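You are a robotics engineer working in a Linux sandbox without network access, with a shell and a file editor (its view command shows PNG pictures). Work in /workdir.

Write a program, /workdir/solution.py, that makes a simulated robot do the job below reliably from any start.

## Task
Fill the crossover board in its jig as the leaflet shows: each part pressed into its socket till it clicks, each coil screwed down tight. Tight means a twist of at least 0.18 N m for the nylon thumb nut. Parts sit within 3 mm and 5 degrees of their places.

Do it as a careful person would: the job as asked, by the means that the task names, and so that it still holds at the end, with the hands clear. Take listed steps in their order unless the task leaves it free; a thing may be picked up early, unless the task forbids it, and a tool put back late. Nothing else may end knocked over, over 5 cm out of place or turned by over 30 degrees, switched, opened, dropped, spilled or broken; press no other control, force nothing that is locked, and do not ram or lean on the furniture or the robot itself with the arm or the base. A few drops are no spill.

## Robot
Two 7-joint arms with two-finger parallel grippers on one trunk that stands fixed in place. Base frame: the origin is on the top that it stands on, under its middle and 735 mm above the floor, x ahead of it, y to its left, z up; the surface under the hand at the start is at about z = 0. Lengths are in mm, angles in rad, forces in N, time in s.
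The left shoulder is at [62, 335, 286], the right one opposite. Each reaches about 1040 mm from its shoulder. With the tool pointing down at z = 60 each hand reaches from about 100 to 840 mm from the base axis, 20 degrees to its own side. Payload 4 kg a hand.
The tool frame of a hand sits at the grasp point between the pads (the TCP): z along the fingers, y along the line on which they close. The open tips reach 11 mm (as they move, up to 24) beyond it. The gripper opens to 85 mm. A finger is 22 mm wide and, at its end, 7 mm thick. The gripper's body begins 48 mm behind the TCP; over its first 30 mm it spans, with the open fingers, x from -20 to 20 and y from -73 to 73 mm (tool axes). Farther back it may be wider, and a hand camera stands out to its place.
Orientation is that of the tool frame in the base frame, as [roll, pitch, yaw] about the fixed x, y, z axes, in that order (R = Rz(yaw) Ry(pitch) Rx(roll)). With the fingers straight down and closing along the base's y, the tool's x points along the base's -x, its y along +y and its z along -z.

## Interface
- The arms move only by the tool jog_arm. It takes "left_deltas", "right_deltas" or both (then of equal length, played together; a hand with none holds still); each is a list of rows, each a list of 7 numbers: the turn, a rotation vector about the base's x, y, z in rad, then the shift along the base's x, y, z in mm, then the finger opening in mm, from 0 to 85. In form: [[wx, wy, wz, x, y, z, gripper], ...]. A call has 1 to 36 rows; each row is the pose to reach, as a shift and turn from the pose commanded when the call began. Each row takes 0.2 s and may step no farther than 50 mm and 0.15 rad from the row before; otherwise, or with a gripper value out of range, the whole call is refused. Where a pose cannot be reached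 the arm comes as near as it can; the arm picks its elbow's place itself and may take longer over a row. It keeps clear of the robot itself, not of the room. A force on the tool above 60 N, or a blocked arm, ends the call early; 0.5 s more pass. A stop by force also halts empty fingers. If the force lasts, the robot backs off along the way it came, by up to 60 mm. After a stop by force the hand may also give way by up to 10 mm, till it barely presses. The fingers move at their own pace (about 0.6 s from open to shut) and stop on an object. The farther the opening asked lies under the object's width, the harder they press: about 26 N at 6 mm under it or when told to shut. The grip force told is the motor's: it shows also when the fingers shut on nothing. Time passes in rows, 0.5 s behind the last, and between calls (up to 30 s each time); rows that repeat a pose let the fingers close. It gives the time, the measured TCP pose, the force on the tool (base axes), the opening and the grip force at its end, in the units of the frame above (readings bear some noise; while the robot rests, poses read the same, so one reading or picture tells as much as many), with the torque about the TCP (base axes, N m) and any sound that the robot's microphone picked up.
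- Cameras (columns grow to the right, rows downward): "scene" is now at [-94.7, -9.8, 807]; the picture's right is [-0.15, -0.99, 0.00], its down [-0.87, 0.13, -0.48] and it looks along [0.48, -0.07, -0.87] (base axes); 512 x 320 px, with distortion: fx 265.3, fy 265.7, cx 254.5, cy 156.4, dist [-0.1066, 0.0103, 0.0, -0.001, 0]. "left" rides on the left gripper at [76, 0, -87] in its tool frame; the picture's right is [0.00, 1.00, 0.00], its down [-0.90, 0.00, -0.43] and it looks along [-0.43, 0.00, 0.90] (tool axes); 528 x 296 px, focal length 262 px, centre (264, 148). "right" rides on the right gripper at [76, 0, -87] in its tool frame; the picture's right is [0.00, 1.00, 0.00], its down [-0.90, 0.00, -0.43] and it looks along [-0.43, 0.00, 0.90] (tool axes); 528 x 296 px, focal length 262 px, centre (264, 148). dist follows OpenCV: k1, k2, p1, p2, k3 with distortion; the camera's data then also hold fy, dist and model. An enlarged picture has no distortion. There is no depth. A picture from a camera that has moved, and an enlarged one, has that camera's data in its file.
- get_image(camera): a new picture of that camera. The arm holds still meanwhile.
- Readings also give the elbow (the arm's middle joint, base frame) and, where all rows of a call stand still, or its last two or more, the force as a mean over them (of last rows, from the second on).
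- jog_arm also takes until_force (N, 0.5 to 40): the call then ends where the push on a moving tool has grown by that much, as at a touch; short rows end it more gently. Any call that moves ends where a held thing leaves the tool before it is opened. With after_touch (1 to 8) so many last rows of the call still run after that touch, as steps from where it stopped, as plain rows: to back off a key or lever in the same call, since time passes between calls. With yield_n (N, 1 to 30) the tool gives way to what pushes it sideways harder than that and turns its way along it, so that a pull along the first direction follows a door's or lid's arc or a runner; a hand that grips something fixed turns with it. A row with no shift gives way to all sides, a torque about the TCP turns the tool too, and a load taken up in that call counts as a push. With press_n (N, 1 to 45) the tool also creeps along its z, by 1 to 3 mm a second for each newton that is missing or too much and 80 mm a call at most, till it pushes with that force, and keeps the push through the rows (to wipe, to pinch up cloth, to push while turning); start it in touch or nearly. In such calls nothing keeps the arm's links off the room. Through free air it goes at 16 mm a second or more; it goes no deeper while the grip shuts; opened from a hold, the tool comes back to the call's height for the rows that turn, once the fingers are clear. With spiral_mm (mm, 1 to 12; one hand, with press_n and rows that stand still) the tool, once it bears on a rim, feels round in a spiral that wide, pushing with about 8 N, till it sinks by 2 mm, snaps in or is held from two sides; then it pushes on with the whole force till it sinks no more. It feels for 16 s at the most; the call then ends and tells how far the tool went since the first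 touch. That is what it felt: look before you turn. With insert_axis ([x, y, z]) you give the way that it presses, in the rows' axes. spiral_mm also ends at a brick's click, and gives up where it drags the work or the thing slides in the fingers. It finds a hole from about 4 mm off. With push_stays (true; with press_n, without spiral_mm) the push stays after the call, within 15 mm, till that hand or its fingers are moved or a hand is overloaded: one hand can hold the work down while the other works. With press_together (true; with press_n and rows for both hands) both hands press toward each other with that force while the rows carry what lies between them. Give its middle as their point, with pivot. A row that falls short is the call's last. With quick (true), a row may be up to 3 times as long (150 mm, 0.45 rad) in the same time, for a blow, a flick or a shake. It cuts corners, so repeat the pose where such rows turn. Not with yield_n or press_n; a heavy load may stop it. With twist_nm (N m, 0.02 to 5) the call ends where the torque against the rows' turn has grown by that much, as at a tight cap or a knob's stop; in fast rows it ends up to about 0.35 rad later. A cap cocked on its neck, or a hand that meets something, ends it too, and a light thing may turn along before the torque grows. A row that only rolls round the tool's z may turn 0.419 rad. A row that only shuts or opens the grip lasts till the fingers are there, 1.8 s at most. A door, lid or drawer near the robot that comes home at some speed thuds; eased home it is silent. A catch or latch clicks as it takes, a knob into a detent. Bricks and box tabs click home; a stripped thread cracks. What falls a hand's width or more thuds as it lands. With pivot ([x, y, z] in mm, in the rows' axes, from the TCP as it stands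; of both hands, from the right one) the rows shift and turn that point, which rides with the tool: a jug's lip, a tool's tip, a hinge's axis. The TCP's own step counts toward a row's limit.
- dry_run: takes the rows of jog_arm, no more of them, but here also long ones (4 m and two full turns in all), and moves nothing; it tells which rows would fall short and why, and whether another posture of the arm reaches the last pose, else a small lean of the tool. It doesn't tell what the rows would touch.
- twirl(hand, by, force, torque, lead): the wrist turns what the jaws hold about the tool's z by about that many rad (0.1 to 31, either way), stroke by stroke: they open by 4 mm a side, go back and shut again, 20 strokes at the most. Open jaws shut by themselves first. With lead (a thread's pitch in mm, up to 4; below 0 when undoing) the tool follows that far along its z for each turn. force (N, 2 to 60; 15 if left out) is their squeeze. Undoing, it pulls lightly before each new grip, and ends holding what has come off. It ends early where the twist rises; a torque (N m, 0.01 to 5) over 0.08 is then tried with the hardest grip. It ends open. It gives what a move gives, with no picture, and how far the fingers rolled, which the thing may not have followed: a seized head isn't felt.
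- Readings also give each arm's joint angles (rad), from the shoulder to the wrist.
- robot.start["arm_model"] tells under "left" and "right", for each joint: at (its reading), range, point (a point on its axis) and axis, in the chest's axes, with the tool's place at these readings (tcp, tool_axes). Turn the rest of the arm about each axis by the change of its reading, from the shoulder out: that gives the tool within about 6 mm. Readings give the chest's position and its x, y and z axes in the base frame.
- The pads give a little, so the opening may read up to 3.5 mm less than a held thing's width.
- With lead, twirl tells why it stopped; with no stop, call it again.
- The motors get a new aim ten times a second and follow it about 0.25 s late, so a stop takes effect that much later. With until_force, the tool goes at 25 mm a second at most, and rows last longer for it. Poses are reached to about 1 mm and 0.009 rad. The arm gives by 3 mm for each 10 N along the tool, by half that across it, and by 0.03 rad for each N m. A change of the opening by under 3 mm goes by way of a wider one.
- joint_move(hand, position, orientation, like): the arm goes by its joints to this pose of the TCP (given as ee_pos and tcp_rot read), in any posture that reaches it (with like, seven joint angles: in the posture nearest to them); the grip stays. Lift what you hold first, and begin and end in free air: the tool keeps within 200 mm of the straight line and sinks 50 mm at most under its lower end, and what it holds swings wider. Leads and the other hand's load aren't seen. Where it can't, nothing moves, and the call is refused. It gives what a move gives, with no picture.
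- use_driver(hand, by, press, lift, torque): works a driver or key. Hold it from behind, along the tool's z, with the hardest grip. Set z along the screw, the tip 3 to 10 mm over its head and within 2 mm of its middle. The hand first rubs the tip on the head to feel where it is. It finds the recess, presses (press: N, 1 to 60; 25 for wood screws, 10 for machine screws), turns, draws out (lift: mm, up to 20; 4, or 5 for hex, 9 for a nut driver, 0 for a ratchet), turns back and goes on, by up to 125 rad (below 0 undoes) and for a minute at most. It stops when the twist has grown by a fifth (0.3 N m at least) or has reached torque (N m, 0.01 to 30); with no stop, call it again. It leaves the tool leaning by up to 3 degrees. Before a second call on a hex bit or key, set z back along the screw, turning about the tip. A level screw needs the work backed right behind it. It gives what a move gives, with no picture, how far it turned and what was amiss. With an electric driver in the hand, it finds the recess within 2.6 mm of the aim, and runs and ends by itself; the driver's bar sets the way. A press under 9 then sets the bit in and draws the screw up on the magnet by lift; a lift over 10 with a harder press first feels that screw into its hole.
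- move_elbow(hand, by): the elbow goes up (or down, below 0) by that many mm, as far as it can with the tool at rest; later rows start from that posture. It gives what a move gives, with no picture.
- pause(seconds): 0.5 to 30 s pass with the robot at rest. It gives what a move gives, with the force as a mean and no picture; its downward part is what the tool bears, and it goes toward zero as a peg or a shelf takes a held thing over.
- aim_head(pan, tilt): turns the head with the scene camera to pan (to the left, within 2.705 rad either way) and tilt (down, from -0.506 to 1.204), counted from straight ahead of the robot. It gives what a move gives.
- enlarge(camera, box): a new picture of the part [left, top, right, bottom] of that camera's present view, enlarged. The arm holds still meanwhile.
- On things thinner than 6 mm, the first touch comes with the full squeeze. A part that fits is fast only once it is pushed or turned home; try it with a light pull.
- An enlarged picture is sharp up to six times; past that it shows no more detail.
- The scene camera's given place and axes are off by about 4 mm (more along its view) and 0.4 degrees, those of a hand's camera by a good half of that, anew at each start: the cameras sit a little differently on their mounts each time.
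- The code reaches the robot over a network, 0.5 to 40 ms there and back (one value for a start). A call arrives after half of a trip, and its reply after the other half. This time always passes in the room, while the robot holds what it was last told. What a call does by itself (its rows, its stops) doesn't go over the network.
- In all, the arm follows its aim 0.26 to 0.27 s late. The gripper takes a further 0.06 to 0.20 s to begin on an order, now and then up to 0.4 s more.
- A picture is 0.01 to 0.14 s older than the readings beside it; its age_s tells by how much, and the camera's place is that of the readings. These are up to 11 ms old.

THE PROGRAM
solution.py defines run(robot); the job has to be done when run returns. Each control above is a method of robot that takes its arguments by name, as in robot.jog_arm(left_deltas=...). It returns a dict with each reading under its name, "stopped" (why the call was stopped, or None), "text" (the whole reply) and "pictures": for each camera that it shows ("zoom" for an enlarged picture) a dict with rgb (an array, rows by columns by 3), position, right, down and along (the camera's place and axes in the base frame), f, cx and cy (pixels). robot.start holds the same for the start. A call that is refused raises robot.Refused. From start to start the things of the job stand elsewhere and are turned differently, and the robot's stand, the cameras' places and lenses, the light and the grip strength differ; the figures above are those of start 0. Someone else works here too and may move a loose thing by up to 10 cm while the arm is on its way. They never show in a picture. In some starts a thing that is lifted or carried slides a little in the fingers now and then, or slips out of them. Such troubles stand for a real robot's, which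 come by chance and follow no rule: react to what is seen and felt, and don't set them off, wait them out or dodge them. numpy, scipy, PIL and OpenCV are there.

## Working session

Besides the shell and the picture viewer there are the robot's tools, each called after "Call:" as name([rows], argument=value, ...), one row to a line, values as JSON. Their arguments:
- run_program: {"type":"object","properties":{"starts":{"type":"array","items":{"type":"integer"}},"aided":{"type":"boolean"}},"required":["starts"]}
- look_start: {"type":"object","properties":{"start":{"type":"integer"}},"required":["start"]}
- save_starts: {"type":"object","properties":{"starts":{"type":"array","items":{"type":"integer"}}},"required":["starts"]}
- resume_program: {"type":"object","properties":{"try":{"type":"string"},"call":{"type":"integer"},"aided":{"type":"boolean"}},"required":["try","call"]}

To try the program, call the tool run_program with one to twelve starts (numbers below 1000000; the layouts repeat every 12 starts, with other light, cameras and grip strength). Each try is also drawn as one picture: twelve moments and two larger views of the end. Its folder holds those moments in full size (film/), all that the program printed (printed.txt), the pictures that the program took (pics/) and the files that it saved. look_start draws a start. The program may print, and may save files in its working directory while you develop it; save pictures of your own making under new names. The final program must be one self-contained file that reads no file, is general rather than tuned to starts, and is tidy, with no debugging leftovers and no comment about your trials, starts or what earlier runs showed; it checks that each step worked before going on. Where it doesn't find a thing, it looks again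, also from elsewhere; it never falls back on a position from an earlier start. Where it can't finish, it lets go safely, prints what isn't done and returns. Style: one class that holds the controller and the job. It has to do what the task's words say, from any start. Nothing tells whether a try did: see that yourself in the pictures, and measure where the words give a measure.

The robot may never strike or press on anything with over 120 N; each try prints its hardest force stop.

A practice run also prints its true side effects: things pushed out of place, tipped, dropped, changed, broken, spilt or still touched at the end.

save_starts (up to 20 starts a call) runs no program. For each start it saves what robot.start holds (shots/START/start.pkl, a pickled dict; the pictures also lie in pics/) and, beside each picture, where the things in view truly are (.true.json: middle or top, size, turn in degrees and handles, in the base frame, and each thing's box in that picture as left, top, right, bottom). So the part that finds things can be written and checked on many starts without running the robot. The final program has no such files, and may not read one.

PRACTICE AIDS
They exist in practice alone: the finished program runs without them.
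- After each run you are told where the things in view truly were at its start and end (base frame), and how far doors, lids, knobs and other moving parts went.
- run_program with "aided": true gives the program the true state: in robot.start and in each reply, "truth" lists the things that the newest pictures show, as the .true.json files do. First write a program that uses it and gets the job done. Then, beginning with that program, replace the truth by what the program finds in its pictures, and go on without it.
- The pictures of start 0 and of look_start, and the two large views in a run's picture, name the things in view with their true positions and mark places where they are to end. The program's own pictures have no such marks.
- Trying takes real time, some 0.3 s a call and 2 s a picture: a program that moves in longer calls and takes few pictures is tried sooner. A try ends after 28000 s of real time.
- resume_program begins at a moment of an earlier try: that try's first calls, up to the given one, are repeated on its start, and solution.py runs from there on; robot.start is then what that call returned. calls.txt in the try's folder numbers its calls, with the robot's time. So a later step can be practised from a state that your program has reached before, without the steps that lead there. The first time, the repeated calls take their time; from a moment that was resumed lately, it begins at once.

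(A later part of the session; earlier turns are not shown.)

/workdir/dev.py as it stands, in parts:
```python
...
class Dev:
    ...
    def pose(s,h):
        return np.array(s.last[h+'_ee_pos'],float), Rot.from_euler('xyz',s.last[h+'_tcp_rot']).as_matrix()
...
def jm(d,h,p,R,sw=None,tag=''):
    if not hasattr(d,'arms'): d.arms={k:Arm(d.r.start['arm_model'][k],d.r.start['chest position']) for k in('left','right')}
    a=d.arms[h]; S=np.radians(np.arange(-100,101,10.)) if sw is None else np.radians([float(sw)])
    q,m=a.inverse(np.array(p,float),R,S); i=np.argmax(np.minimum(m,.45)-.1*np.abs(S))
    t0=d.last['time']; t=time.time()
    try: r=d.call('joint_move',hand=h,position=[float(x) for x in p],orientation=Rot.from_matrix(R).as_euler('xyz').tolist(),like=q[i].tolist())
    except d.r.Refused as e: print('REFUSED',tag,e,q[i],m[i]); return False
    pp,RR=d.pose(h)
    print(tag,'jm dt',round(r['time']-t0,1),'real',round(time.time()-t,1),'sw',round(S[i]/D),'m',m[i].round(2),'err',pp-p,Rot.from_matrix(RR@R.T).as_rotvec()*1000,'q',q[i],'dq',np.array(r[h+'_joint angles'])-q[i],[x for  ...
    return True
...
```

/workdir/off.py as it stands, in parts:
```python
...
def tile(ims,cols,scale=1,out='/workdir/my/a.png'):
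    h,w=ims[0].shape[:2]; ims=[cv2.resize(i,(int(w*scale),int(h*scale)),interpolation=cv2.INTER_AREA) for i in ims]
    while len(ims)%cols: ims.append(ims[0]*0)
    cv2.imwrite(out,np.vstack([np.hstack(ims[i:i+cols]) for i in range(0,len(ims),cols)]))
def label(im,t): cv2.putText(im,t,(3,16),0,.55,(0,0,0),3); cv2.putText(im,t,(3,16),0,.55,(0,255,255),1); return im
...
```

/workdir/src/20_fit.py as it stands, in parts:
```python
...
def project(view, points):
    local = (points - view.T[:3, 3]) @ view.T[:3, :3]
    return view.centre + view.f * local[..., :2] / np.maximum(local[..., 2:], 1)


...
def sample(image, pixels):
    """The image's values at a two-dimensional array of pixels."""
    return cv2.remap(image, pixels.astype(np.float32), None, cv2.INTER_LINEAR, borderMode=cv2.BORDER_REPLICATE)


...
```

Call:
run_program(starts=[12,13,14,15,16,17,18,19,20,21,22,23], aided=true)

```text
start 12: the program ran to its end; ended at 14 s after 22 calls; force stops 0; side effects: none; picture: runs/010_start12/film.png
truly, at the start (base frame, mm): large copper coil middle [388.0, 143.0, 12.0], turned 136.0 degrees; medium copper coil middle [460.0, 303.0, 10.0], turned 170.0 degrees; small copper coil middle [428.0, 71.0, 9.0], turned 0.0 degrees; blue capacitor middle [144.0, -213.0, 10.0], turned -98.0 degrees; ceramic resistor middle [225.0, 277.0, 6.0], turned 73.0 degrees; yellow capacitor middle [202.0, -271.0, 9.0], turned 84.0 degrees; ceramic resistor middle [155.0, -81.0, 6.0], turned -53.0 degrees; ceramic resistor middle [151.0, -323.0, 6.0], turned 168.0 degrees; yellow capacitor middle [189.0, 143.0, 9.0], turned 177.0 degrees; blue capacitor middle [291.0, -328.0, 15.0], turned -87.0 degrees; green terminal block middle [424.0, -450.0,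 7.0], turned 1.0 degrees; red capacitor middle [387.0, 299.0, 6.0], turned -113.0 degrees; plug-in fuse middle [190.0, -187.0, 5.0], turned 54.0 degrees; grey terminal block middle [468.0, -132.0, 7.0], turned -78.0 degrees; red capacitor middle [456.0, 193.0, 6.0], turned 89.0 degrees; grey terminal block middle [221.0, -105.0, 7.0], turned 95.0 degrees
truly, at the end (base frame, mm): large copper coil middle [388.0, 143.0, 12.0], turned 136.0 degrees; medium copper coil middle [460.0, 303.0, 10.0], turned 170.0 degrees; small copper coil middle [428.0, 71.0, 9.0], turned 0.0 degrees; blue capacitor middle [144.0, -213.0, 10.0], turned -98.0 degrees; ceramic resistor middle [225.0, 277.0, 6.0], turned 73.0 degrees; yellow capacitor middle [202.0, -271.0, 9.0], turned 84.0 degrees; ceramic resistor middle [155.0, -81.0, 6.0], turned -53.0 degrees; ceramic resistor middle [151.0, -323.0, 6.0], turned 168.0 degrees; yellow capacitor middle [189.0, 143.0, 9.0], turned 177.0 degrees; blue capacitor middle [291.0, -328.0, 15.0], turned -87.0 degrees; green terminal block middle [424.0, -450.0, 7.0], turned 1.0 degrees; red capacitor middle [387.0, 299.0, 6.0], turned -113.0 degrees; plug-in fuse middle [190.0, -187.0, 5.0], turned 54.0 degrees; grey terminal block middle [468.0, -132.0, 7.0], turned -78.0 degrees; red capacitor middle [456.0, 193.0, 6.0], turned 89.0 degrees; grey terminal block middle [221.0, -105.0, 7.0], turned 95.0 degrees

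start 13: the program ran to its end; ended at 14 s after 22 calls; force stops 0; side effects: none; picture: runs/010_start13/film.png
truly, at the start (base frame, mm): large copper coil middle [436.0, 75.0, 12.0], turned 71.0 degrees; medium copper coil middle [375.0, 171.0, 10.0], turned 57.0 degrees; small copper coil middle [357.0, 271.0, 9.0], turned 52.0 degrees; blue capacitor middle [582.0, 54.0, 10.0], turned -11.0 degrees; ceramic resistor middle [190.0, -138.0, 6.0], turned -19.0 degrees; yellow capacitor middle [431.0, -575.0, 9.0], turned -1.0 degrees; ceramic resistor middle [233.0, 1.0, 6.0], turned -106.0 degrees; ceramic resistor middle [458.0, -224.0, 6.0], turned -145.0 degrees; yellow capacitor middle [131.0, -6.0, 9.0], turned -129.0 degrees; blue capacitor middle [291.0, -334.0, 10.0], turned 68.0 degrees; red capacitor middle [137.0, -180.0, 6.0], turned 172.0 degrees; plug-in fuse middle [328.0, -347.0, 5.0], turned -161.0 degrees; grey terminal block middle [33.0, -454.0, 7.0], turned 0.0 degrees; red capacitor middle [154.0, 60.0, 6.0], turned 19.0 degrees; grey terminal block middle [462.0, 165.0, 7.0], turned -146.0 degrees; nylon thumb nut middle [463.0, -138.0, 7.0], turned -149.0 degrees
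truly, at the end (base frame, mm): large copper coil middle [436.0, 75.0, 12.0], turned 71.0 degrees; medium copper coil middle [375.0, 171.0, 10.0], turned 57.0 degrees; small copper coil middle [357.0, 271.0, 9.0], turned 52.0 degrees; blue capacitor middle [582.0, 54.0, 10.0], turned -11.0 degrees; ceramic resistor middle [190.0, -138.0, 6.0], turned -19.0 degrees; yellow capacitor middle [431.0, -575.0, 9.0], turned -1.0 degrees; ceramic resistor middle [233.0, 1.0, 6.0], turned -106.0 degrees; ceramic resistor middle [458.0, -224.0, 6.0], turned -145.0 degrees; yellow capacitor middle [131.0, -6.0, 9.0], turned -129.0 degrees; blue capacitor middle [291.0, -334.0, 10.0], turned 68.0 degrees; green terminal block middle [305.0, -641.0, 7.0], turned -19.0 degrees; red capacitor middle [137.0, -180.0, 6.0], turned 172.0 degrees; plug-in fuse middle [328.0, -347.0, 5.0], turned -161.0 degrees; grey terminal block middle [33.0, -454.0, 7.0], turned 0.0 degrees; red capacitor middle [154.0, 60.0, 6.0], turned 19.0 degrees; grey terminal block middle [462.0, 165.0, 7.0], turned -146.0 degrees

start 14: the program ran to its end; ended at 15 s after 22 calls; force stops 0; side effects: none; picture: runs/010_start14/film.png
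truly, at the start (base frame, mm): large copper coil middle [105.0, 79.0, 12.0], turned -168.0 degrees; medium copper coil middle [296.0, 390.0, 10.0], turned -34.0 degrees; small copper coil middle [452.0, -211.0, 9.0], turned 0.0 degrees; blue capacitor middle [150.0, 230.0, 10.0], turned -112.0 degrees; ceramic resistor middle [446.0, -10.0, 6.0], turned 125.0 degrees; yellow capacitor middle [436.0, -272.0, 12.0], turned -12.0 degrees; ceramic resistor middle [189.0, 288.0, 6.0], turned -16.0 degrees; ceramic resistor middle [373.0, -427.0, 6.0], turned 180.0 degrees; yellow capacitor middle [464.0, 75.0, 9.0], turned -114.0 degrees; green terminal block middle [486.0, -476.0, 7.0], turned -85.0 degrees; red capacitor middle [463.0, 145.0, 6.0], turned 118.0 degrees; plug-in fuse middle [396.0, -355.0, 5.0], turned 68.0 degrees; grey terminal block middle [153.0, -78.0, 7.0], turned -45.0 degrees; red capacitor middle [408.0, 160.0, 6.0], turned -17.0 degrees; grey terminal block middle [479.0, 239.0, 7.0], turned -121.0 degrees; nylon thumb nut middle [445.0, -400.0, 7.0], turned 47.0 degrees
truly, at the end (base frame, mm): large copper coil middle [105.0, 79.0, 12.0], turned -168.0 degrees; medium copper coil middle [296.0, 390.0, 10.0], turned -34.0 degrees; small copper coil middle [452.0, -211.0, 9.0], turned 0.0 degrees; blue capacitor middle [150.0, 230.0, 10.0], turned -112.0 degrees; ceramic resistor middle [446.0, -10.0, 6.0], turned 125.0 degrees; yellow capacitor middle [436.0, -272.0, 12.0], turned -12.0 degrees; ceramic resistor middle [189.0, 288.0, 6.0], turned -16.0 degrees; ceramic resistor middle [373.0, -427.0, 6.0], turned 180.0 degrees; yellow capacitor middle [464.0, 75.0, 9.0], turned -114.0 degrees; blue capacitor middle [258.0, -534.0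, 10.0], turned 177.0 degrees; green terminal block middle [486.0, -476.0, 7.0], turned -85.0 degrees; red capacitor middle [463.0, 145.0, 6.0], turned 118.0 degrees; plug-in fuse middle [396.0, -355.0, 5.0], turned 68.0 degrees; grey terminal block middle [153.0, -78.0, 7.0], turned -45.0 degrees; red capacitor middle [408.0, 160.0, 6.0], turned -17.0 degrees; grey terminal block middle [479.0, 239.0, 7.0], turned -121.0 degrees

start 15: the program ran to its end; ended at 15 s after 22 calls; force stops 0; side effects: none; picture: runs/010_start15/film.png
truly, at the start (base frame, mm): large copper coil middle [91.0, -60.0, 12.0], turned 2.0 degrees; medium copper coil middle [-20.0, 125.0, 10.0], turned -125.0 degrees; small copper coil middle [360.0, 108.0, 9.0], turned -26.0 degrees; blue capacitor middle [440.0, 144.0, 10.0], turned -145.0 degrees; ceramic resistor middle [124.0, -160.0, 6.0], turned -70.0 degrees; yellow capacitor middle [147.0, -283.0, 9.0], turned -176.0 degrees; ceramic resistor middle [331.0, 339.0, 6.0], turned 116.0 degrees; yellow capacitor middle [261.0, 127.0, 9.0], turned 115.0 degrees; blue capacitor middle [350.0, -352.0, 10.0], turned 166.0 degrees; green terminal block middle [368.0, -487.0, 7.0], turned -80.0 degrees; red capacitor middle [389.0, -103.0, 6.0], turned 149.0 degrees; plug-in fuse middle [446.0, -542.0, 5.0], turned -149.0 degrees; grey terminal block middle [104.0, -194.0, 7.0], turned -118.0 degrees; red capacitor middle [385.0, 169.0, 6.0], turned 178.0 degrees; grey terminal block middle [324.0, 243.0, 7.0], turned 111.0 degrees; nylon thumb nut middle [436.0, -470.0, 7.0], turned 13.0 degrees
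truly, at the end (base frame, mm): large copper coil middle [91.0, -60.0, 12.0], turned 2.0 degrees; medium copper coil middle [-20.0, 125.0, 10.0], turned -125.0 degrees; small copper coil middle [360.0, 108.0, 9.0], turned -26.0 degrees; blue capacitor middle [440.0, 144.0, 10.0], turned -145.0 degrees; ceramic resistor middle [124.0, -160.0, 6.0], turned -70.0 degrees; yellow capacitor middle [147.0, -283.0, 9.0], turned -176.0 degrees; ceramic resistor middle [331.0, 339.0, 6.0], turned 116.0 degrees; ceramic resistor middle [310.0, -609.0, 6.0], turned 69.0 degrees; yellow capacitor middle [261.0, 127.0, 9.0], turned 115.0 degrees; blue capacitor middle [350.0, -352.0, 10.0], turned 166.0 degrees; green terminal block middle [368.0, -487.0, 7.0], turned -80.0 degrees; red capacitor middle [389.0, -103.0, 6.0], turned 149.0 degrees; plug-in fuse middle [446.0, -542.0, 5.0], turned -149.0 degrees; grey terminal block middle [104.0, -194.0, 7.0], turned -118.0 degrees; red capacitor middle [385.0, 169.0, 6.0], turned 178.0 degrees; grey terminal block middle [324.0, 243.0, 7.0], turned 111.0 degrees

start 16: the program ran to its end; ended at 14 s after 22 calls; force stops 0; side effects: none; picture: runs/010_start16/film.png
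truly, at the start (base frame, mm): large copper coil middle [412.0, 164.0, 12.0], turned -30.0 degrees; medium copper coil middle [433.0, 272.0, 10.0], turned 43.0 degrees; small copper coil middle [47.0, 134.0, 9.0], turned -78.0 degrees; blue capacitor middle [310.0, 343.0, 10.0], turned -8.0 degrees; ceramic resistor middle [73.0, 196.0, 6.0], turned -114.0 degrees; yellow capacitor middle [285.0, -541.0, 9.0], turned -116.0 degrees; ceramic resistor middle [424.0, 67.0, 6.0], turned -23.0 degrees; yellow capacitor middle [437.0, 4.0, 12.0], turned 175.0 degrees; blue capacitor middle [316.0, -592.0, 10.0], turned -76.0 degrees; green terminal block middle [302.0, -283.0, 7.0], turned -104.0 degrees; red capacitor middle [459.0, 55.0, 6.0], turned -105.0 degrees; plug-in fuse middle [183.0, -208.0, 5.0], turned -129.0 degrees; grey terminal block middle [467.0, -66.0, 7.0], turned 127.0 degrees; red capacitor middle [276.0, 287.0, 10.0], turned -179.0 degrees; grey terminal block middle [436.0, 377.0, 7.0], turned 37.0 degrees; nylon thumb nut middle [144.0, -204.0, 7.0], turned -40.0 degrees
truly, at the end (base frame, mm): large copper coil middle [412.0, 164.0, 12.0], turned -30.0 degrees; medium copper coil middle [433.0, 272.0, 10.0], turned 43.0 degrees; small copper coil middle [47.0, 134.0, 9.0], turned -78.0 degrees; blue capacitor middle [310.0, 343.0, 10.0], turned -8.0 degrees; ceramic resistor middle [73.0, 196.0, 6.0], turned -114.0 degrees; yellow capacitor middle [285.0, -541.0, 9.0], turned -116.0 degrees; ceramic resistor middle [424.0, 67.0, 6.0], turned -23.0 degrees; ceramic resistor middle [154.0, -526.0, 6.0], turned -68.0 degrees; yellow capacitor middle [437.0, 4.0, 12.0], turned 175.0 degrees; blue capacitor middle [316.0, -592.0, 10.0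], turned -76.0 degrees; green terminal block middle [302.0, -283.0, 7.0], turned -104.0 degrees; red capacitor middle [459.0, 55.0, 6.0], turned -105.0 degrees; plug-in fuse middle [183.0, -208.0, 5.0], turned -129.0 degrees; grey terminal block middle [467.0, -66.0, 7.0], turned 127.0 degrees; red capacitor middle [276.0, 287.0, 10.0], turned -179.0 degrees; grey terminal block middle [436.0, 377.0, 7.0], turned 37.0 degrees

start 17: the program ran to its end; ended at 14 s after 22 calls; force stops 0; side effects: none; picture: runs/010_start17/film.png
truly, at the start (base frame, mm): large copper coil middle [303.0, 315.0, 12.0], turned -35.0 degrees; medium copper coil middle [399.0, 332.0, 10.0], turned -74.0 degrees; small copper coil middle [414.0, 39.0, 9.0], turned -125.0 degrees; blue capacitor middle [444.0, -149.0, 10.0], turned 99.0 degrees; ceramic resistor middle [141.0, -79.0, 6.0], turned 118.0 degrees; yellow capacitor middle [454.0, -434.0, 9.0], turned -49.0 degrees; ceramic resistor middle [475.0, 227.0, 6.0], turned -80.0 degrees; yellow capacitor middle [149.0, -160.0, 15.0], turned 112.0 degrees; blue capacitor middle [43.0, -495.0, 10.0], turned 134.0 degrees; green terminal block middle [382.0, -338.0, 7.0], turned 137.0 degrees; red capacitor middle [184.0, -175.0, 6.0], turned -146.0 degrees; plug-in fuse middle [406.0, -551.0, 5.0], turned -166.0 degrees; grey terminal block middle [203.0, -256.0, 7.0], turned 87.0 degrees; red capacitor middle [70.0, 44.0, 6.0], turned -34.0 degrees; grey terminal block middle [441.0, 118.0, 7.0], turned 22.0 degrees; nylon thumb nut middle [430.0, -497.0, 7.0], turned -96.0 degrees
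truly, at the end (base frame, mm): large copper coil middle [303.0, 315.0, 12.0], turned -35.0 degrees; medium copper coil middle [399.0, 332.0, 10.0], turned -74.0 degrees; small copper coil middle [414.0, 39.0, 9.0], turned -125.0 degrees; blue capacitor middle [444.0, -149.0, 10.0], turned 99.0 degrees; ceramic resistor middle [141.0, -79.0, 6.0], turned 118.0 degrees; yellow capacitor middle [454.0, -434.0, 9.0], turned -49.0 degrees; ceramic resistor middle [475.0, 227.0, 6.0], turned -80.0 degrees; ceramic resistor middle [77.0, -437.0, 6.0], turned 53.0 degrees; yellow capacitor middle [149.0, -160.0, 15.0], turned 112.0 degrees; blue capacitor middle [43.0, -495.0, 10.0], turned 134.0 degrees; green terminal block middle [382.0, -338.0, 7.0], turned 137.0 degrees; red capacitor middle [184.0, -175.0, 6.0], turned -146.0 degrees; plug-in fuse middle [406.0, -551.0, 5.0], turned -166.0 degrees; grey terminal block middle [203.0, -256.0, 7.0], turned 87.0 degrees; red capacitor middle [70.0, 44.0, 6.0], turned -34.0 degrees; grey terminal block middle [441.0, 118.0, 7.0], turned 22.0 degrees

start 18: the program ran to its end; ended at 14 s after 22 calls; force stops 0; side effects: none; picture: runs/010_start18/film.png
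truly, at the start (base frame, mm): large copper coil middle [430.0, 61.0, 12.0], turned -155.0 degrees; medium copper coil middle [448.0, 223.0, 10.0], turned 140.0 degrees; small copper coil middle [161.0, -137.0, 9.0], turned -36.0 degrees; blue capacitor middle [351.0, 287.0, 10.0], turned 11.0 degrees; ceramic resistor middle [75.0, 125.0, 6.0], turned -46.0 degrees; yellow capacitor middle [462.0, -430.0, 9.0], turned 127.0 degrees; ceramic resistor middle [392.0, 145.0, 6.0], turned 174.0 degrees; ceramic resistor middle [441.0, -257.0, 6.0], turned 73.0 degrees; yellow capacitor middle [148.0, 236.0, 9.0], turned -110.0 degrees; blue capacitor middle [365.0, -392.0, 10.0], turned -75.0 degrees; green terminal block middle [164.0, -221.0, 7.0], turned -114.0 degrees; red capacitor middle [277.0, 7.0, 6.0], turned 178.0 degrees; plug-in fuse middle [373.0, -489.0, 5.0], turned -103.0 degrees; grey terminal block middle [290.0, -598.0, 7.0], turned 27.0 degrees; red capacitor middle [431.0, 133.0, 6.0], turned -107.0 degrees; grey terminal block middle [388.0, 217.0, 7.0], turned -49.0 degrees
truly, at the end (base frame, mm): large copper coil middle [430.0, 61.0, 12.0], turned -155.0 degrees; medium copper coil middle [448.0, 223.0, 10.0], turned 140.0 degrees; small copper coil middle [161.0, -137.0, 9.0], turned -36.0 degrees; blue capacitor middle [351.0, 287.0, 10.0], turned 11.0 degrees; ceramic resistor middle [75.0, 125.0, 6.0], turned -46.0 degrees; yellow capacitor middle [462.0, -430.0, 9.0], turned 127.0 degrees; ceramic resistor middle [392.0, 145.0, 6.0], turned 174.0 degrees; ceramic resistor middle [441.0, -257.0, 6.0], turned 73.0 degrees; yellow capacitor middle [148.0, 236.0, 9.0], turned -110.0 degrees; blue capacitor middle [365.0, -392.0,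 10.0], turned -75.0 degrees; green terminal block middle [164.0, -221.0, 7.0], turned -114.0 degrees; red capacitor middle [277.0, 7.0, 6.0], turned 178.0 degrees; plug-in fuse middle [373.0, -489.0, 5.0], turned -103.0 degrees; grey terminal block middle [290.0, -598.0, 7.0], turned 27.0 degrees; red capacitor middle [431.0, 133.0, 6.0], turned -107.0 degrees; grey terminal block middle [388.0, 217.0, 7.0], turned -49.0 degrees

start 19: the program ran to its end; ended at 14 s after 22 calls; force stops 0; side effects: none; picture: runs/010_start19/film.png
truly, at the start (base frame, mm): large copper coil middle [439.0, 63.0, 12.0], turned -152.0 degrees; medium copper coil middle [49.0, 104.0, 10.0], turned 100.0 degrees; small copper coil middle [435.0, 243.0, 9.0], turned 171.0 degrees; blue capacitor middle [119.0, 76.0, 10.0], turned -127.0 degrees; ceramic resistor middle [456.0, -35.0, 6.0], turned -109.0 degrees; yellow capacitor middle [98.0, -224.0, 9.0], turned 144.0 degrees; ceramic resistor middle [434.0, 357.0, 6.0], turned 72.0 degrees; ceramic resistor middle [387.0, -461.0, 6.0], turned 134.0 degrees; yellow capacitor middle [376.0, 231.0, 9.0], turned -178.0 degrees; green terminal block middle [408.0, -517.0, 7.0], turned 37.0 degrees; red capacitor middle [329.0, 273.0, 6.0], turned -62.0 degrees; plug-in fuse middle [468.0, -351.0, 5.0], turned -101.0 degrees; grey terminal block middle [212.0, -281.0, 7.0], turned 66.0 degrees; red capacitor middle [146.0, -50.0, 6.0], turned -69.0 degrees; grey terminal block middle [311.0, 302.0, 7.0], turned 25.0 degrees; nylon thumb nut middle [191.0, -140.0, 7.0], turned 78.0 degrees
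truly, at the end (base frame, mm): large copper coil middle [439.0, 63.0, 12.0], turned -152.0 degrees; medium copper coil middle [49.0, 104.0, 10.0], turned 100.0 degrees; small copper coil middle [435.0, 243.0, 9.0], turned 171.0 degrees; blue capacitor middle [119.0, 76.0, 10.0], turned -127.0 degrees; ceramic resistor middle [456.0, -35.0, 6.0], turned -109.0 degrees; yellow capacitor middle [98.0, -224.0, 9.0], turned 144.0 degrees; ceramic resistor middle [434.0, 357.0, 6.0], turned 72.0 degrees; ceramic resistor middle [387.0, -461.0, 6.0], turned 134.0 degrees; yellow capacitor middle [376.0, 231.0, 9.0], turned -178.0 degrees; blue capacitor middle [150.0, -496.0, 10.0], turned 59.0 degrees; green terminal block middle [408.0, -517.0, 7.0], turned 37.0 degrees; red capacitor middle [329.0, 273.0, 6.0], turned -62.0 degrees; plug-in fuse middle [468.0, -351.0, 5.0], turned -101.0 degrees; grey terminal block middle [212.0, -281.0, 7.0], turned 66.0 degrees; red capacitor middle [146.0, -50.0, 6.0], turned -69.0 degrees; grey terminal block middle [311.0, 302.0, 7.0], turned 25.0 degrees

start 20: the program ran to its end; ended at 15 s after 22 calls; force stops 0; side effects: none; picture: runs/010_start20/film.png
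truly, at the start (base frame, mm): large copper coil middle [434.0, 188.0, 12.0], turned -111.0 degrees; medium copper coil middle [94.0, -42.0, 10.0], turned -81.0 degrees; small copper coil middle [453.0, -36.0, 9.0], turned -158.0 degrees; blue capacitor middle [86.0, 80.0, 10.0], turned 71.0 degrees; ceramic resistor middle [264.0, 283.0, 6.0], turned 11.0 degrees; yellow capacitor middle [437.0, -272.0, 9.0], turned 18.0 degrees; ceramic resistor middle [138.0, 6.0, 6.0], turned -39.0 degrees; ceramic resistor middle [175.0, -404.0, 6.0], turned 177.0 degrees; yellow capacitor middle [161.0, 228.0, 9.0], turned 17.0 degrees; blue capacitor middle [451.0, -415.0, 10.0], turned 84.0 degrees; green terminal block middle [400.0, -550.0, 7.0], turned 170.0 degrees; red capacitor middle [356.0, 209.0, 6.0], turned 169.0 degrees; grey terminal block middle [431.0, -542.0, 7.0], turned 47.0 degrees; red capacitor middle [434.0, 39.0, 6.0], turned -14.0 degrees; grey terminal block middle [193.0, -85.0, 7.0], turned -147.0 degrees; nylon thumb nut middle [165.0, -321.0, 7.0], turned 178.0 degrees
truly, at the end (base frame, mm): large copper coil middle [434.0, 188.0, 12.0], turned -111.0 degrees; medium copper coil middle [94.0, -42.0, 10.0], turned -81.0 degrees; small copper coil middle [453.0, -36.0, 9.0], turned -158.0 degrees; blue capacitor middle [86.0, 80.0, 10.0], turned 71.0 degrees; ceramic resistor middle [264.0, 283.0, 6.0], turned 11.0 degrees; yellow capacitor middle [437.0, -272.0, 9.0], turned 18.0 degrees; ceramic resistor middle [138.0, 6.0, 6.0], turned -39.0 degrees; ceramic resistor middle [175.0, -404.0, 6.0], turned 177.0 degrees; yellow capacitor middle [161.0, 228.0, 9.0], turned 17.0 degrees; blue capacitor middle [451.0, -415.0, 10.0], turned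 84.0 degrees; green terminal block middle [400.0, -550.0, 7.0], turned 170.0 degrees; red capacitor middle [356.0, 209.0, 6.0], turned 169.0 degrees; plug-in fuse middle [115.0, -575.0, 5.0], turned -139.0 degrees; grey terminal block middle [431.0, -542.0, 7.0], turned 47.0 degrees; red capacitor middle [434.0, 39.0, 6.0], turned -14.0 degrees; grey terminal block middle [193.0, -85.0, 7.0], turned -147.0 degrees

start 21: the program ran to its end; ended at 14 s after 22 calls; force stops 0; side effects: none; picture: runs/010_start21/film.png
truly, at the start (base frame, mm): large copper coil middle [381.0, 238.0, 12.0], turned 131.0 degrees; medium copper coil middle [17.0, 155.0, 10.0], turned 143.0 degrees; small copper coil middle [399.0, -239.0, 9.0], turned -27.0 degrees; blue capacitor middle [163.0, 230.0, 10.0], turned 92.0 degrees; ceramic resistor middle [153.0, -39.0, 6.0], turned 140.0 degrees; yellow capacitor middle [96.0, -270.0, 9.0], turned -86.0 degrees; ceramic resistor middle [358.0, -31.0, 6.0], turned -12.0 degrees; yellow capacitor middle [124.0, 78.0, 9.0], turned -155.0 degrees; blue capacitor middle [303.0, -496.0, 10.0], turned 138.0 degrees; green terminal block middle [442.0, -586.0, 7.0], turned 112.0 degrees; red capacitor middle [365.0, 118.0, 6.0], turned -169.0 degrees; plug-in fuse middle [396.0, -307.0, 5.0], turned -38.0 degrees; grey terminal block middle [311.0, -600.0, 7.0], turned -77.0 degrees; red capacitor middle [152.0, -116.0, 6.0], turned -176.0 degrees; grey terminal block middle [327.0, -35.0, 7.0], turned -93.0 degrees; nylon thumb nut middle [68.0, -565.0, 7.0], turned -123.0 degrees
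truly, at the end (base frame, mm): large copper coil middle [381.0, 238.0, 12.0], turned 131.0 degrees; medium copper coil middle [17.0, 155.0, 10.0], turned 143.0 degrees; small copper coil middle [399.0, -239.0, 9.0], turned -27.0 degrees; blue capacitor middle [163.0, 230.0, 10.0], turned 92.0 degrees; ceramic resistor middle [153.0, -39.0, 6.0], turned 140.0 degrees; yellow capacitor middle [96.0, -270.0, 9.0], turned -86.0 degrees; ceramic resistor middle [358.0, -31.0, 6.0], turned -12.0 degrees; ceramic resistor middle [118.0, -400.0, 6.0], turned 80.0 degrees; yellow capacitor middle [124.0, 78.0, 9.0], turned -155.0 degrees; blue capacitor middle [303.0, -496.0, 10.0], turned 138.0 degrees; green terminal block middle [442.0, -586.0, 7.0], turned 112.0 degrees; red capacitor middle [365.0, 118.0, 6.0], turned -169.0 degrees; plug-in fuse middle [396.0, -307.0, 5.0], turned -38.0 degrees; grey terminal block middle [311.0, -600.0, 7.0], turned -77.0 degrees; red capacitor middle [152.0, -116.0, 6.0], turned -176.0 degrees; grey terminal block middle [327.0, -35.0, 7.0], turned -93.0 degrees

start 22: the program ran to its end; ended at 14 s after 22 calls; force stops 0; side effects: none; picture: runs/010_start22/film.png
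truly, at the start (base frame, mm): large copper coil middle [130.0, 7.0, 12.0], turned -47.0 degrees; medium copper coil middle [335.0, 321.0, 10.0], turned 175.0 degrees; small copper coil middle [411.0, 83.0, 9.0], turned 112.0 degrees; blue capacitor middle [356.0, 165.0, 10.0], turned 89.0 degrees; ceramic resistor middle [180.0, 255.0, 11.0], turned 0.0 degrees; ceramic resistor middle [422.0, 220.0, 6.0], turned 36.0 degrees; ceramic resistor middle [389.0, -319.0, 6.0], turned 115.0 degrees; yellow capacitor middle [268.0, 321.0, 9.0], turned -170.0 degrees; blue capacitor middle [459.0, -375.0, 10.0], turned -158.0 degrees; green terminal block middle [337.0, -344.0, 7.0], turned -90.0 degrees; red capacitor middle [148.0, -145.0, 6.0], turned -88.0 degrees; plug-in fuse middle [396.0, -394.0, 5.0], turned -114.0 degrees; grey terminal block middle [312.0, -282.0, 7.0], turned 171.0 degrees; red capacitor middle [380.0, 254.0, 6.0], turned 11.0 degrees; grey terminal block middle [448.0, 120.0, 7.0], turned -90.0 degrees; nylon thumb nut middle [453.0, -534.0, 7.0], turned 171.0 degrees
truly, at the end (base frame, mm): large copper coil middle [130.0, 7.0, 12.0], turned -47.0 degrees; medium copper coil middle [335.0, 321.0, 10.0], turned 175.0 degrees; small copper coil middle [411.0, 83.0, 9.0], turned 112.0 degrees; blue capacitor middle [356.0, 165.0, 10.0], turned 89.0 degrees; ceramic resistor middle [180.0, 255.0, 11.0], turned 0.0 degrees; yellow capacitor middle [128.0, -519.0, 9.0], turned -56.0 degrees; ceramic resistor middle [422.0, 220.0, 6.0], turned 36.0 degrees; ceramic resistor middle [389.0, -319.0, 6.0], turned 115.0 degrees; yellow capacitor middle [268.0, 321.0, 9.0], turned -170.0 degrees; blue capacitor middle [459.0, -375.0, 10.0],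 turned -158.0 degrees; green terminal block middle [337.0, -344.0, 7.0], turned -90.0 degrees; red capacitor middle [148.0, -145.0, 6.0], turned -88.0 degrees; plug-in fuse middle [396.0, -394.0, 5.0], turned -114.0 degrees; grey terminal block middle [312.0, -282.0, 7.0], turned 171.0 degrees; red capacitor middle [380.0, 254.0, 6.0], turned 11.0 degrees; grey terminal block middle [448.0, 120.0, 7.0], turned -90.0 degrees

start 23: the program ran to its end; ended at 14 s after 22 calls; force stops 0; side effects: none; picture: runs/010_start23/film.png
truly, at the start (base frame, mm): large copper coil middle [256.0, 285.0, 12.0], turned 77.0 degrees; medium copper coil middle [417.0, 261.0, 10.0], turned 94.0 degrees; small copper coil middle [453.0, 28.0, 9.0], turned 144.0 degrees; blue capacitor middle [191.0, -230.0, 10.0], turned -90.0 degrees; ceramic resistor middle [439.0, -193.0, 6.0], turned 174.0 degrees; yellow capacitor middle [451.0, -331.0, 9.0], turned 54.0 degrees; ceramic resistor middle [191.0, 44.0, 6.0], turned -141.0 degrees; ceramic resistor middle [195.0, -385.0, 6.0], turned 82.0 degrees; yellow capacitor middle [404.0, -37.0, 9.0], turned 159.0 degrees; blue capacitor middle [181.0, -274.0, 10.0], turned 147.0 degrees; green terminal block middle [407.0, -722.0, 7.0], turned -129.0 degrees; red capacitor middle [190.0, -65.0, 6.0], turned -102.0 degrees; grey terminal block middle [149.0, -368.0, 7.0], turned 168.0 degrees; red capacitor middle [175.0, -148.0, 6.0], turned 114.0 degrees; grey terminal block middle [108.0, 188.0, 7.0], turned 3.0 degrees; nylon thumb nut middle [454.0, -491.0, 7.0], turned -176.0 degrees
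truly, at the end (base frame, mm): large copper coil middle [256.0, 285.0, 12.0], turned 77.0 degrees; medium copper coil middle [417.0, 261.0, 10.0], turned 94.0 degrees; small copper coil middle [453.0, 28.0, 9.0], turned 144.0 degrees; blue capacitor middle [191.0, -230.0, 10.0], turned -90.0 degrees; ceramic resistor middle [439.0, -193.0, 6.0], turned 174.0 degrees; yellow capacitor middle [451.0, -331.0, 9.0], turned 54.0 degrees; ceramic resistor middle [191.0, 44.0, 6.0], turned -141.0 degrees; ceramic resistor middle [195.0, -385.0, 6.0], turned 82.0 degrees; yellow capacitor middle [404.0, -37.0, 9.0], turned 159.0 degrees; blue capacitor middle [181.0, -274.0, 10.0], turned 147.0 degrees; green terminal block middle [407.0, -722.0, 7.0], turned -129.0 degrees; red capacitor middle [190.0, -65.0, 6.0], turned -102.0 degrees; plug-in fuse middle [207.0, -565.0, 5.0], turned 85.0 degrees; grey terminal block middle [149.0, -368.0, 7.0], turned 168.0 degrees; red capacitor middle [175.0, -148.0, 6.0], turned 114.0 degrees; grey terminal block middle [108.0, 188.0, 7.0], turned 3.0 degrees
```

```bash
cd /workdir
cat > sv.py <<'EOF'
exec(open('off.py').read())
def load(n):
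    L=pickle.load(open(f'runs/010_start{n}/log.pkl','rb')); tr=[]
    for e in L:
        t=e['truth']; t=t['things'] if isinstance(t,dict) else t
        for x in t or []:
            if not any(y['name']==x['name'] and np.linalg.norm(np.subtract(y['centre'],x['centre']))<6 for y in tr): tr.append(x)
    return {e['name']:e for e in L},tr
def vw(e):
    c=e['pic']; U,_,V=np.linalg.svd(np.array([c['right'],c['down'],c['along']]).T)
    return Record(rgb=c['rgb'],f=c['f'],centre=np.array([c['cx'],c['cy']]),T=pose(c['position'],U@V),tensor=None,colours={},blinds=[])
def mosaic(views,z=8,s=1.0,x=(760,-160),y=(620,-860)):
    xs=np.arange(x[0],x[1],-1/s); ys=np.arange(y[0],y[1],-1/s); P=np.stack([*np.meshgrid(xs,ys,indexing='ij'),np.full((len(xs),len(ys)),z)],-1)
    out=np.zeros(P.shape,np.uint8); best=np.zeros(P.shape[:2])
    for v in views:
        px=project(v,P); h,w=v.rgb.shape[:2]; m=np.minimum(np.minimum(px[...,0],w-1-px[...,0]),np.minimum(px[...,1],h-1-px[...,1]))
        k=m>best; out[k]=sample(v.rgb,px)[k]; best=np.maximum(best,m)
    return out
EOF
cat > t3.py <<'EOF'
exec(open('sv.py').read())
ims=[]
for n in range(12,24):
    E,tr=load(n); print(n,len(tr),sorted(set(x['name'] for x in tr)-set(['large copper coil','medium copper coil','small copper coil','blue capacitor','ceramic resistor','yellow capacitor','green terminal block','red capacitor','plug-in fuse','grey terminal block','nylon thumb nut'])),[x['centre'] for x in tr if 'nut' in x['name']],E['scene']['pic']['position'],E['t11']['pic']['rgb'].shape,round(E['t11']['pic']['f']))
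    ims.append(label(mosaic([vw(E[k]) for k in E if k[0]=='t'])[:,:,::-1].copy(),str(n)))
tile(ims[:4],2,.66,'my/a.png'); tile(ims[4:8],2,.66,'my/b.png'); tile(ims[8:],2,.66,'my/c.png')
EOF
python3 t3.py
```

```text
12 16 [] [] [-96.7  -6.3 804.8] (320, 512, 3) 746
13 16 [] [] [-96.7  -6.5 804.8] (320, 512, 3) 829
14 16 [] [] [-96.5  -6.5 804.9] (320, 512, 3) 850
15 16 [] [] [-96.6  -6.5 804.8] (320, 512, 3) 699
16 17 [] [[144.0, -204.0, 7.0]] [-96.8  -6.4 804.8] (320, 512, 3) 781
17 17 [] [[430.0, -497.0, 7.0]] [-96.7  -6.3 804.8] (320, 512, 3) 839
18 16 [] [] [-96.7  -6.4 804.8] (320, 512, 3) 679
19 17 [] [[191.0, -140.0, 7.0]] [-96.7  -6.4 804.7] (320, 512, 3) 797
20 17 [] [[165.0, -321.0, 7.0]] [-96.6  -6.5 804.9] (320, 512, 3) 685
21 17 [] [[68.0, -565.0, 7.0]] [-96.5  -6.4 805. ] (320, 512, 3) 827
22 17 [] [[453.0, -534.0, 7.0]] [-96.6  -6.4 804.9] (320, 512, 3) 749
23 17 [] [[454.0, -491.0, 7.0]] [-96.6  -6.4 804.9] (320, 512, 3) 738
```

View /workdir/my/a.png

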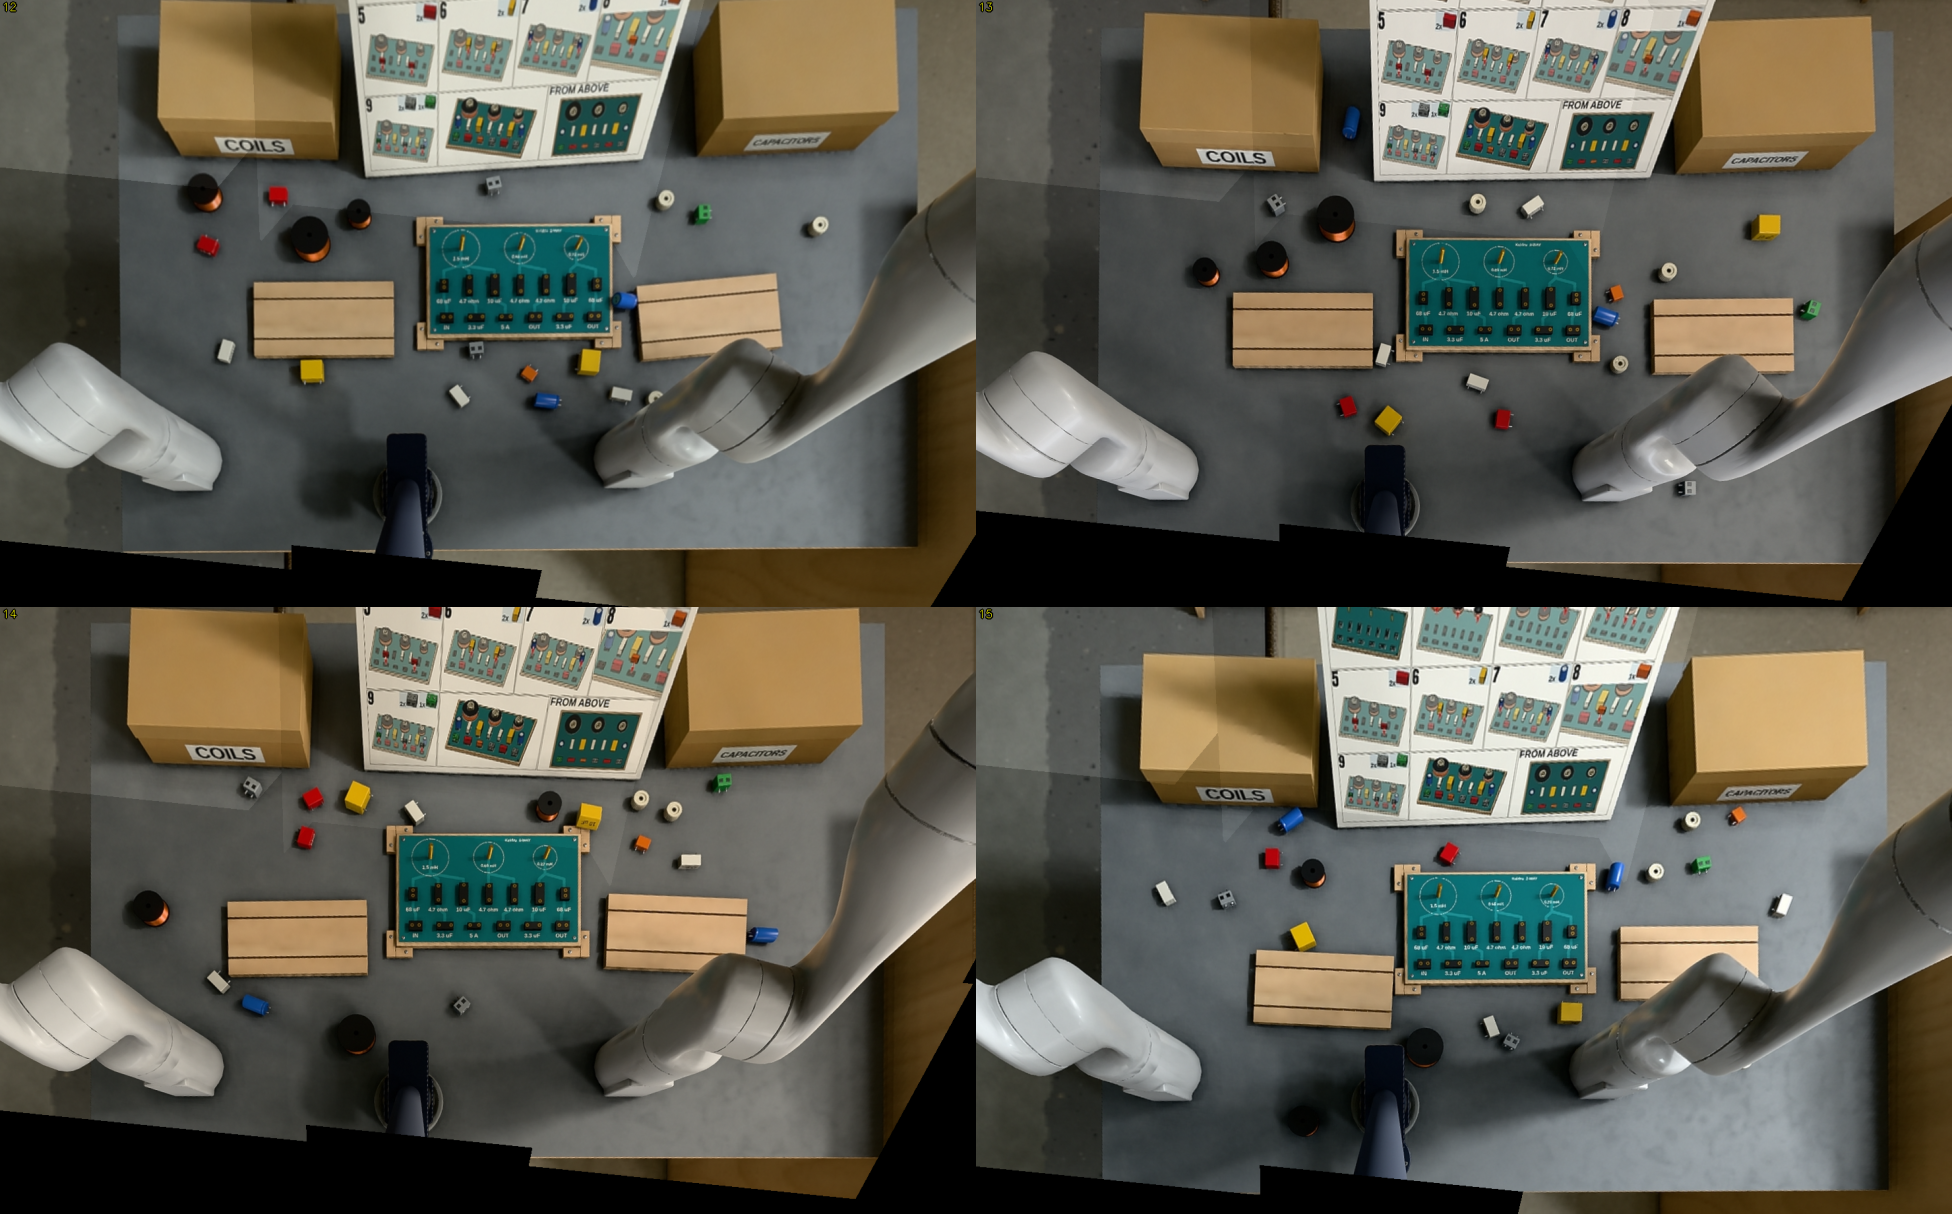

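```bash
cd /workdir; cat > t3.py <<'EOF'
exec(open('sv.py').read())
ims=[]
for n in range(16,24):
    E,tr=load(n)
    ims.append(label(mosaic([vw(E[k]) for k in E if k[0]=='t'],x=(640,-60),y=(480,-800))[:,:,::-1].copy(),str(n)))
tile(ims,2,.6,'my/b.png')
ims=[]
for n in (12,17,21):
    E,tr=load(n); print(E['scene']['state']['left_joint angles'],E['scene']['state']['right_joint angles'],E['scene']['state']['right_elbow'])
    ims+=[E[k]['pic']['rgb'][:,:,::-1] for k in('park_left','park_right','look_right')]
tile(ims,3,.9,'my/c.png')
EOF
python3 t3.py
```

```text
[-0.674, 0.271, 0.628, 1.609, -0.161, 1.316, 0.173] [-0.642, 0.276, 0.684, 1.614, -0.183, 1.314, 0.204] [152.0, -406.5, 688.7]
[-0.283, 0.435, 1.285, 1.623, -0.424, 1.407, 0.466] [-0.642, 0.278, 0.682, 1.616, -0.183, 1.311, 0.197] [151.1, -407.8, 686.8]
[-0.258, 0.473, 1.361, 1.627, -0.469, 1.429, 0.517] [-0.789, 0.251, 0.473, 1.611, -0.117, 1.304, 0.127] [132.2, -410.8, 691.4]
```

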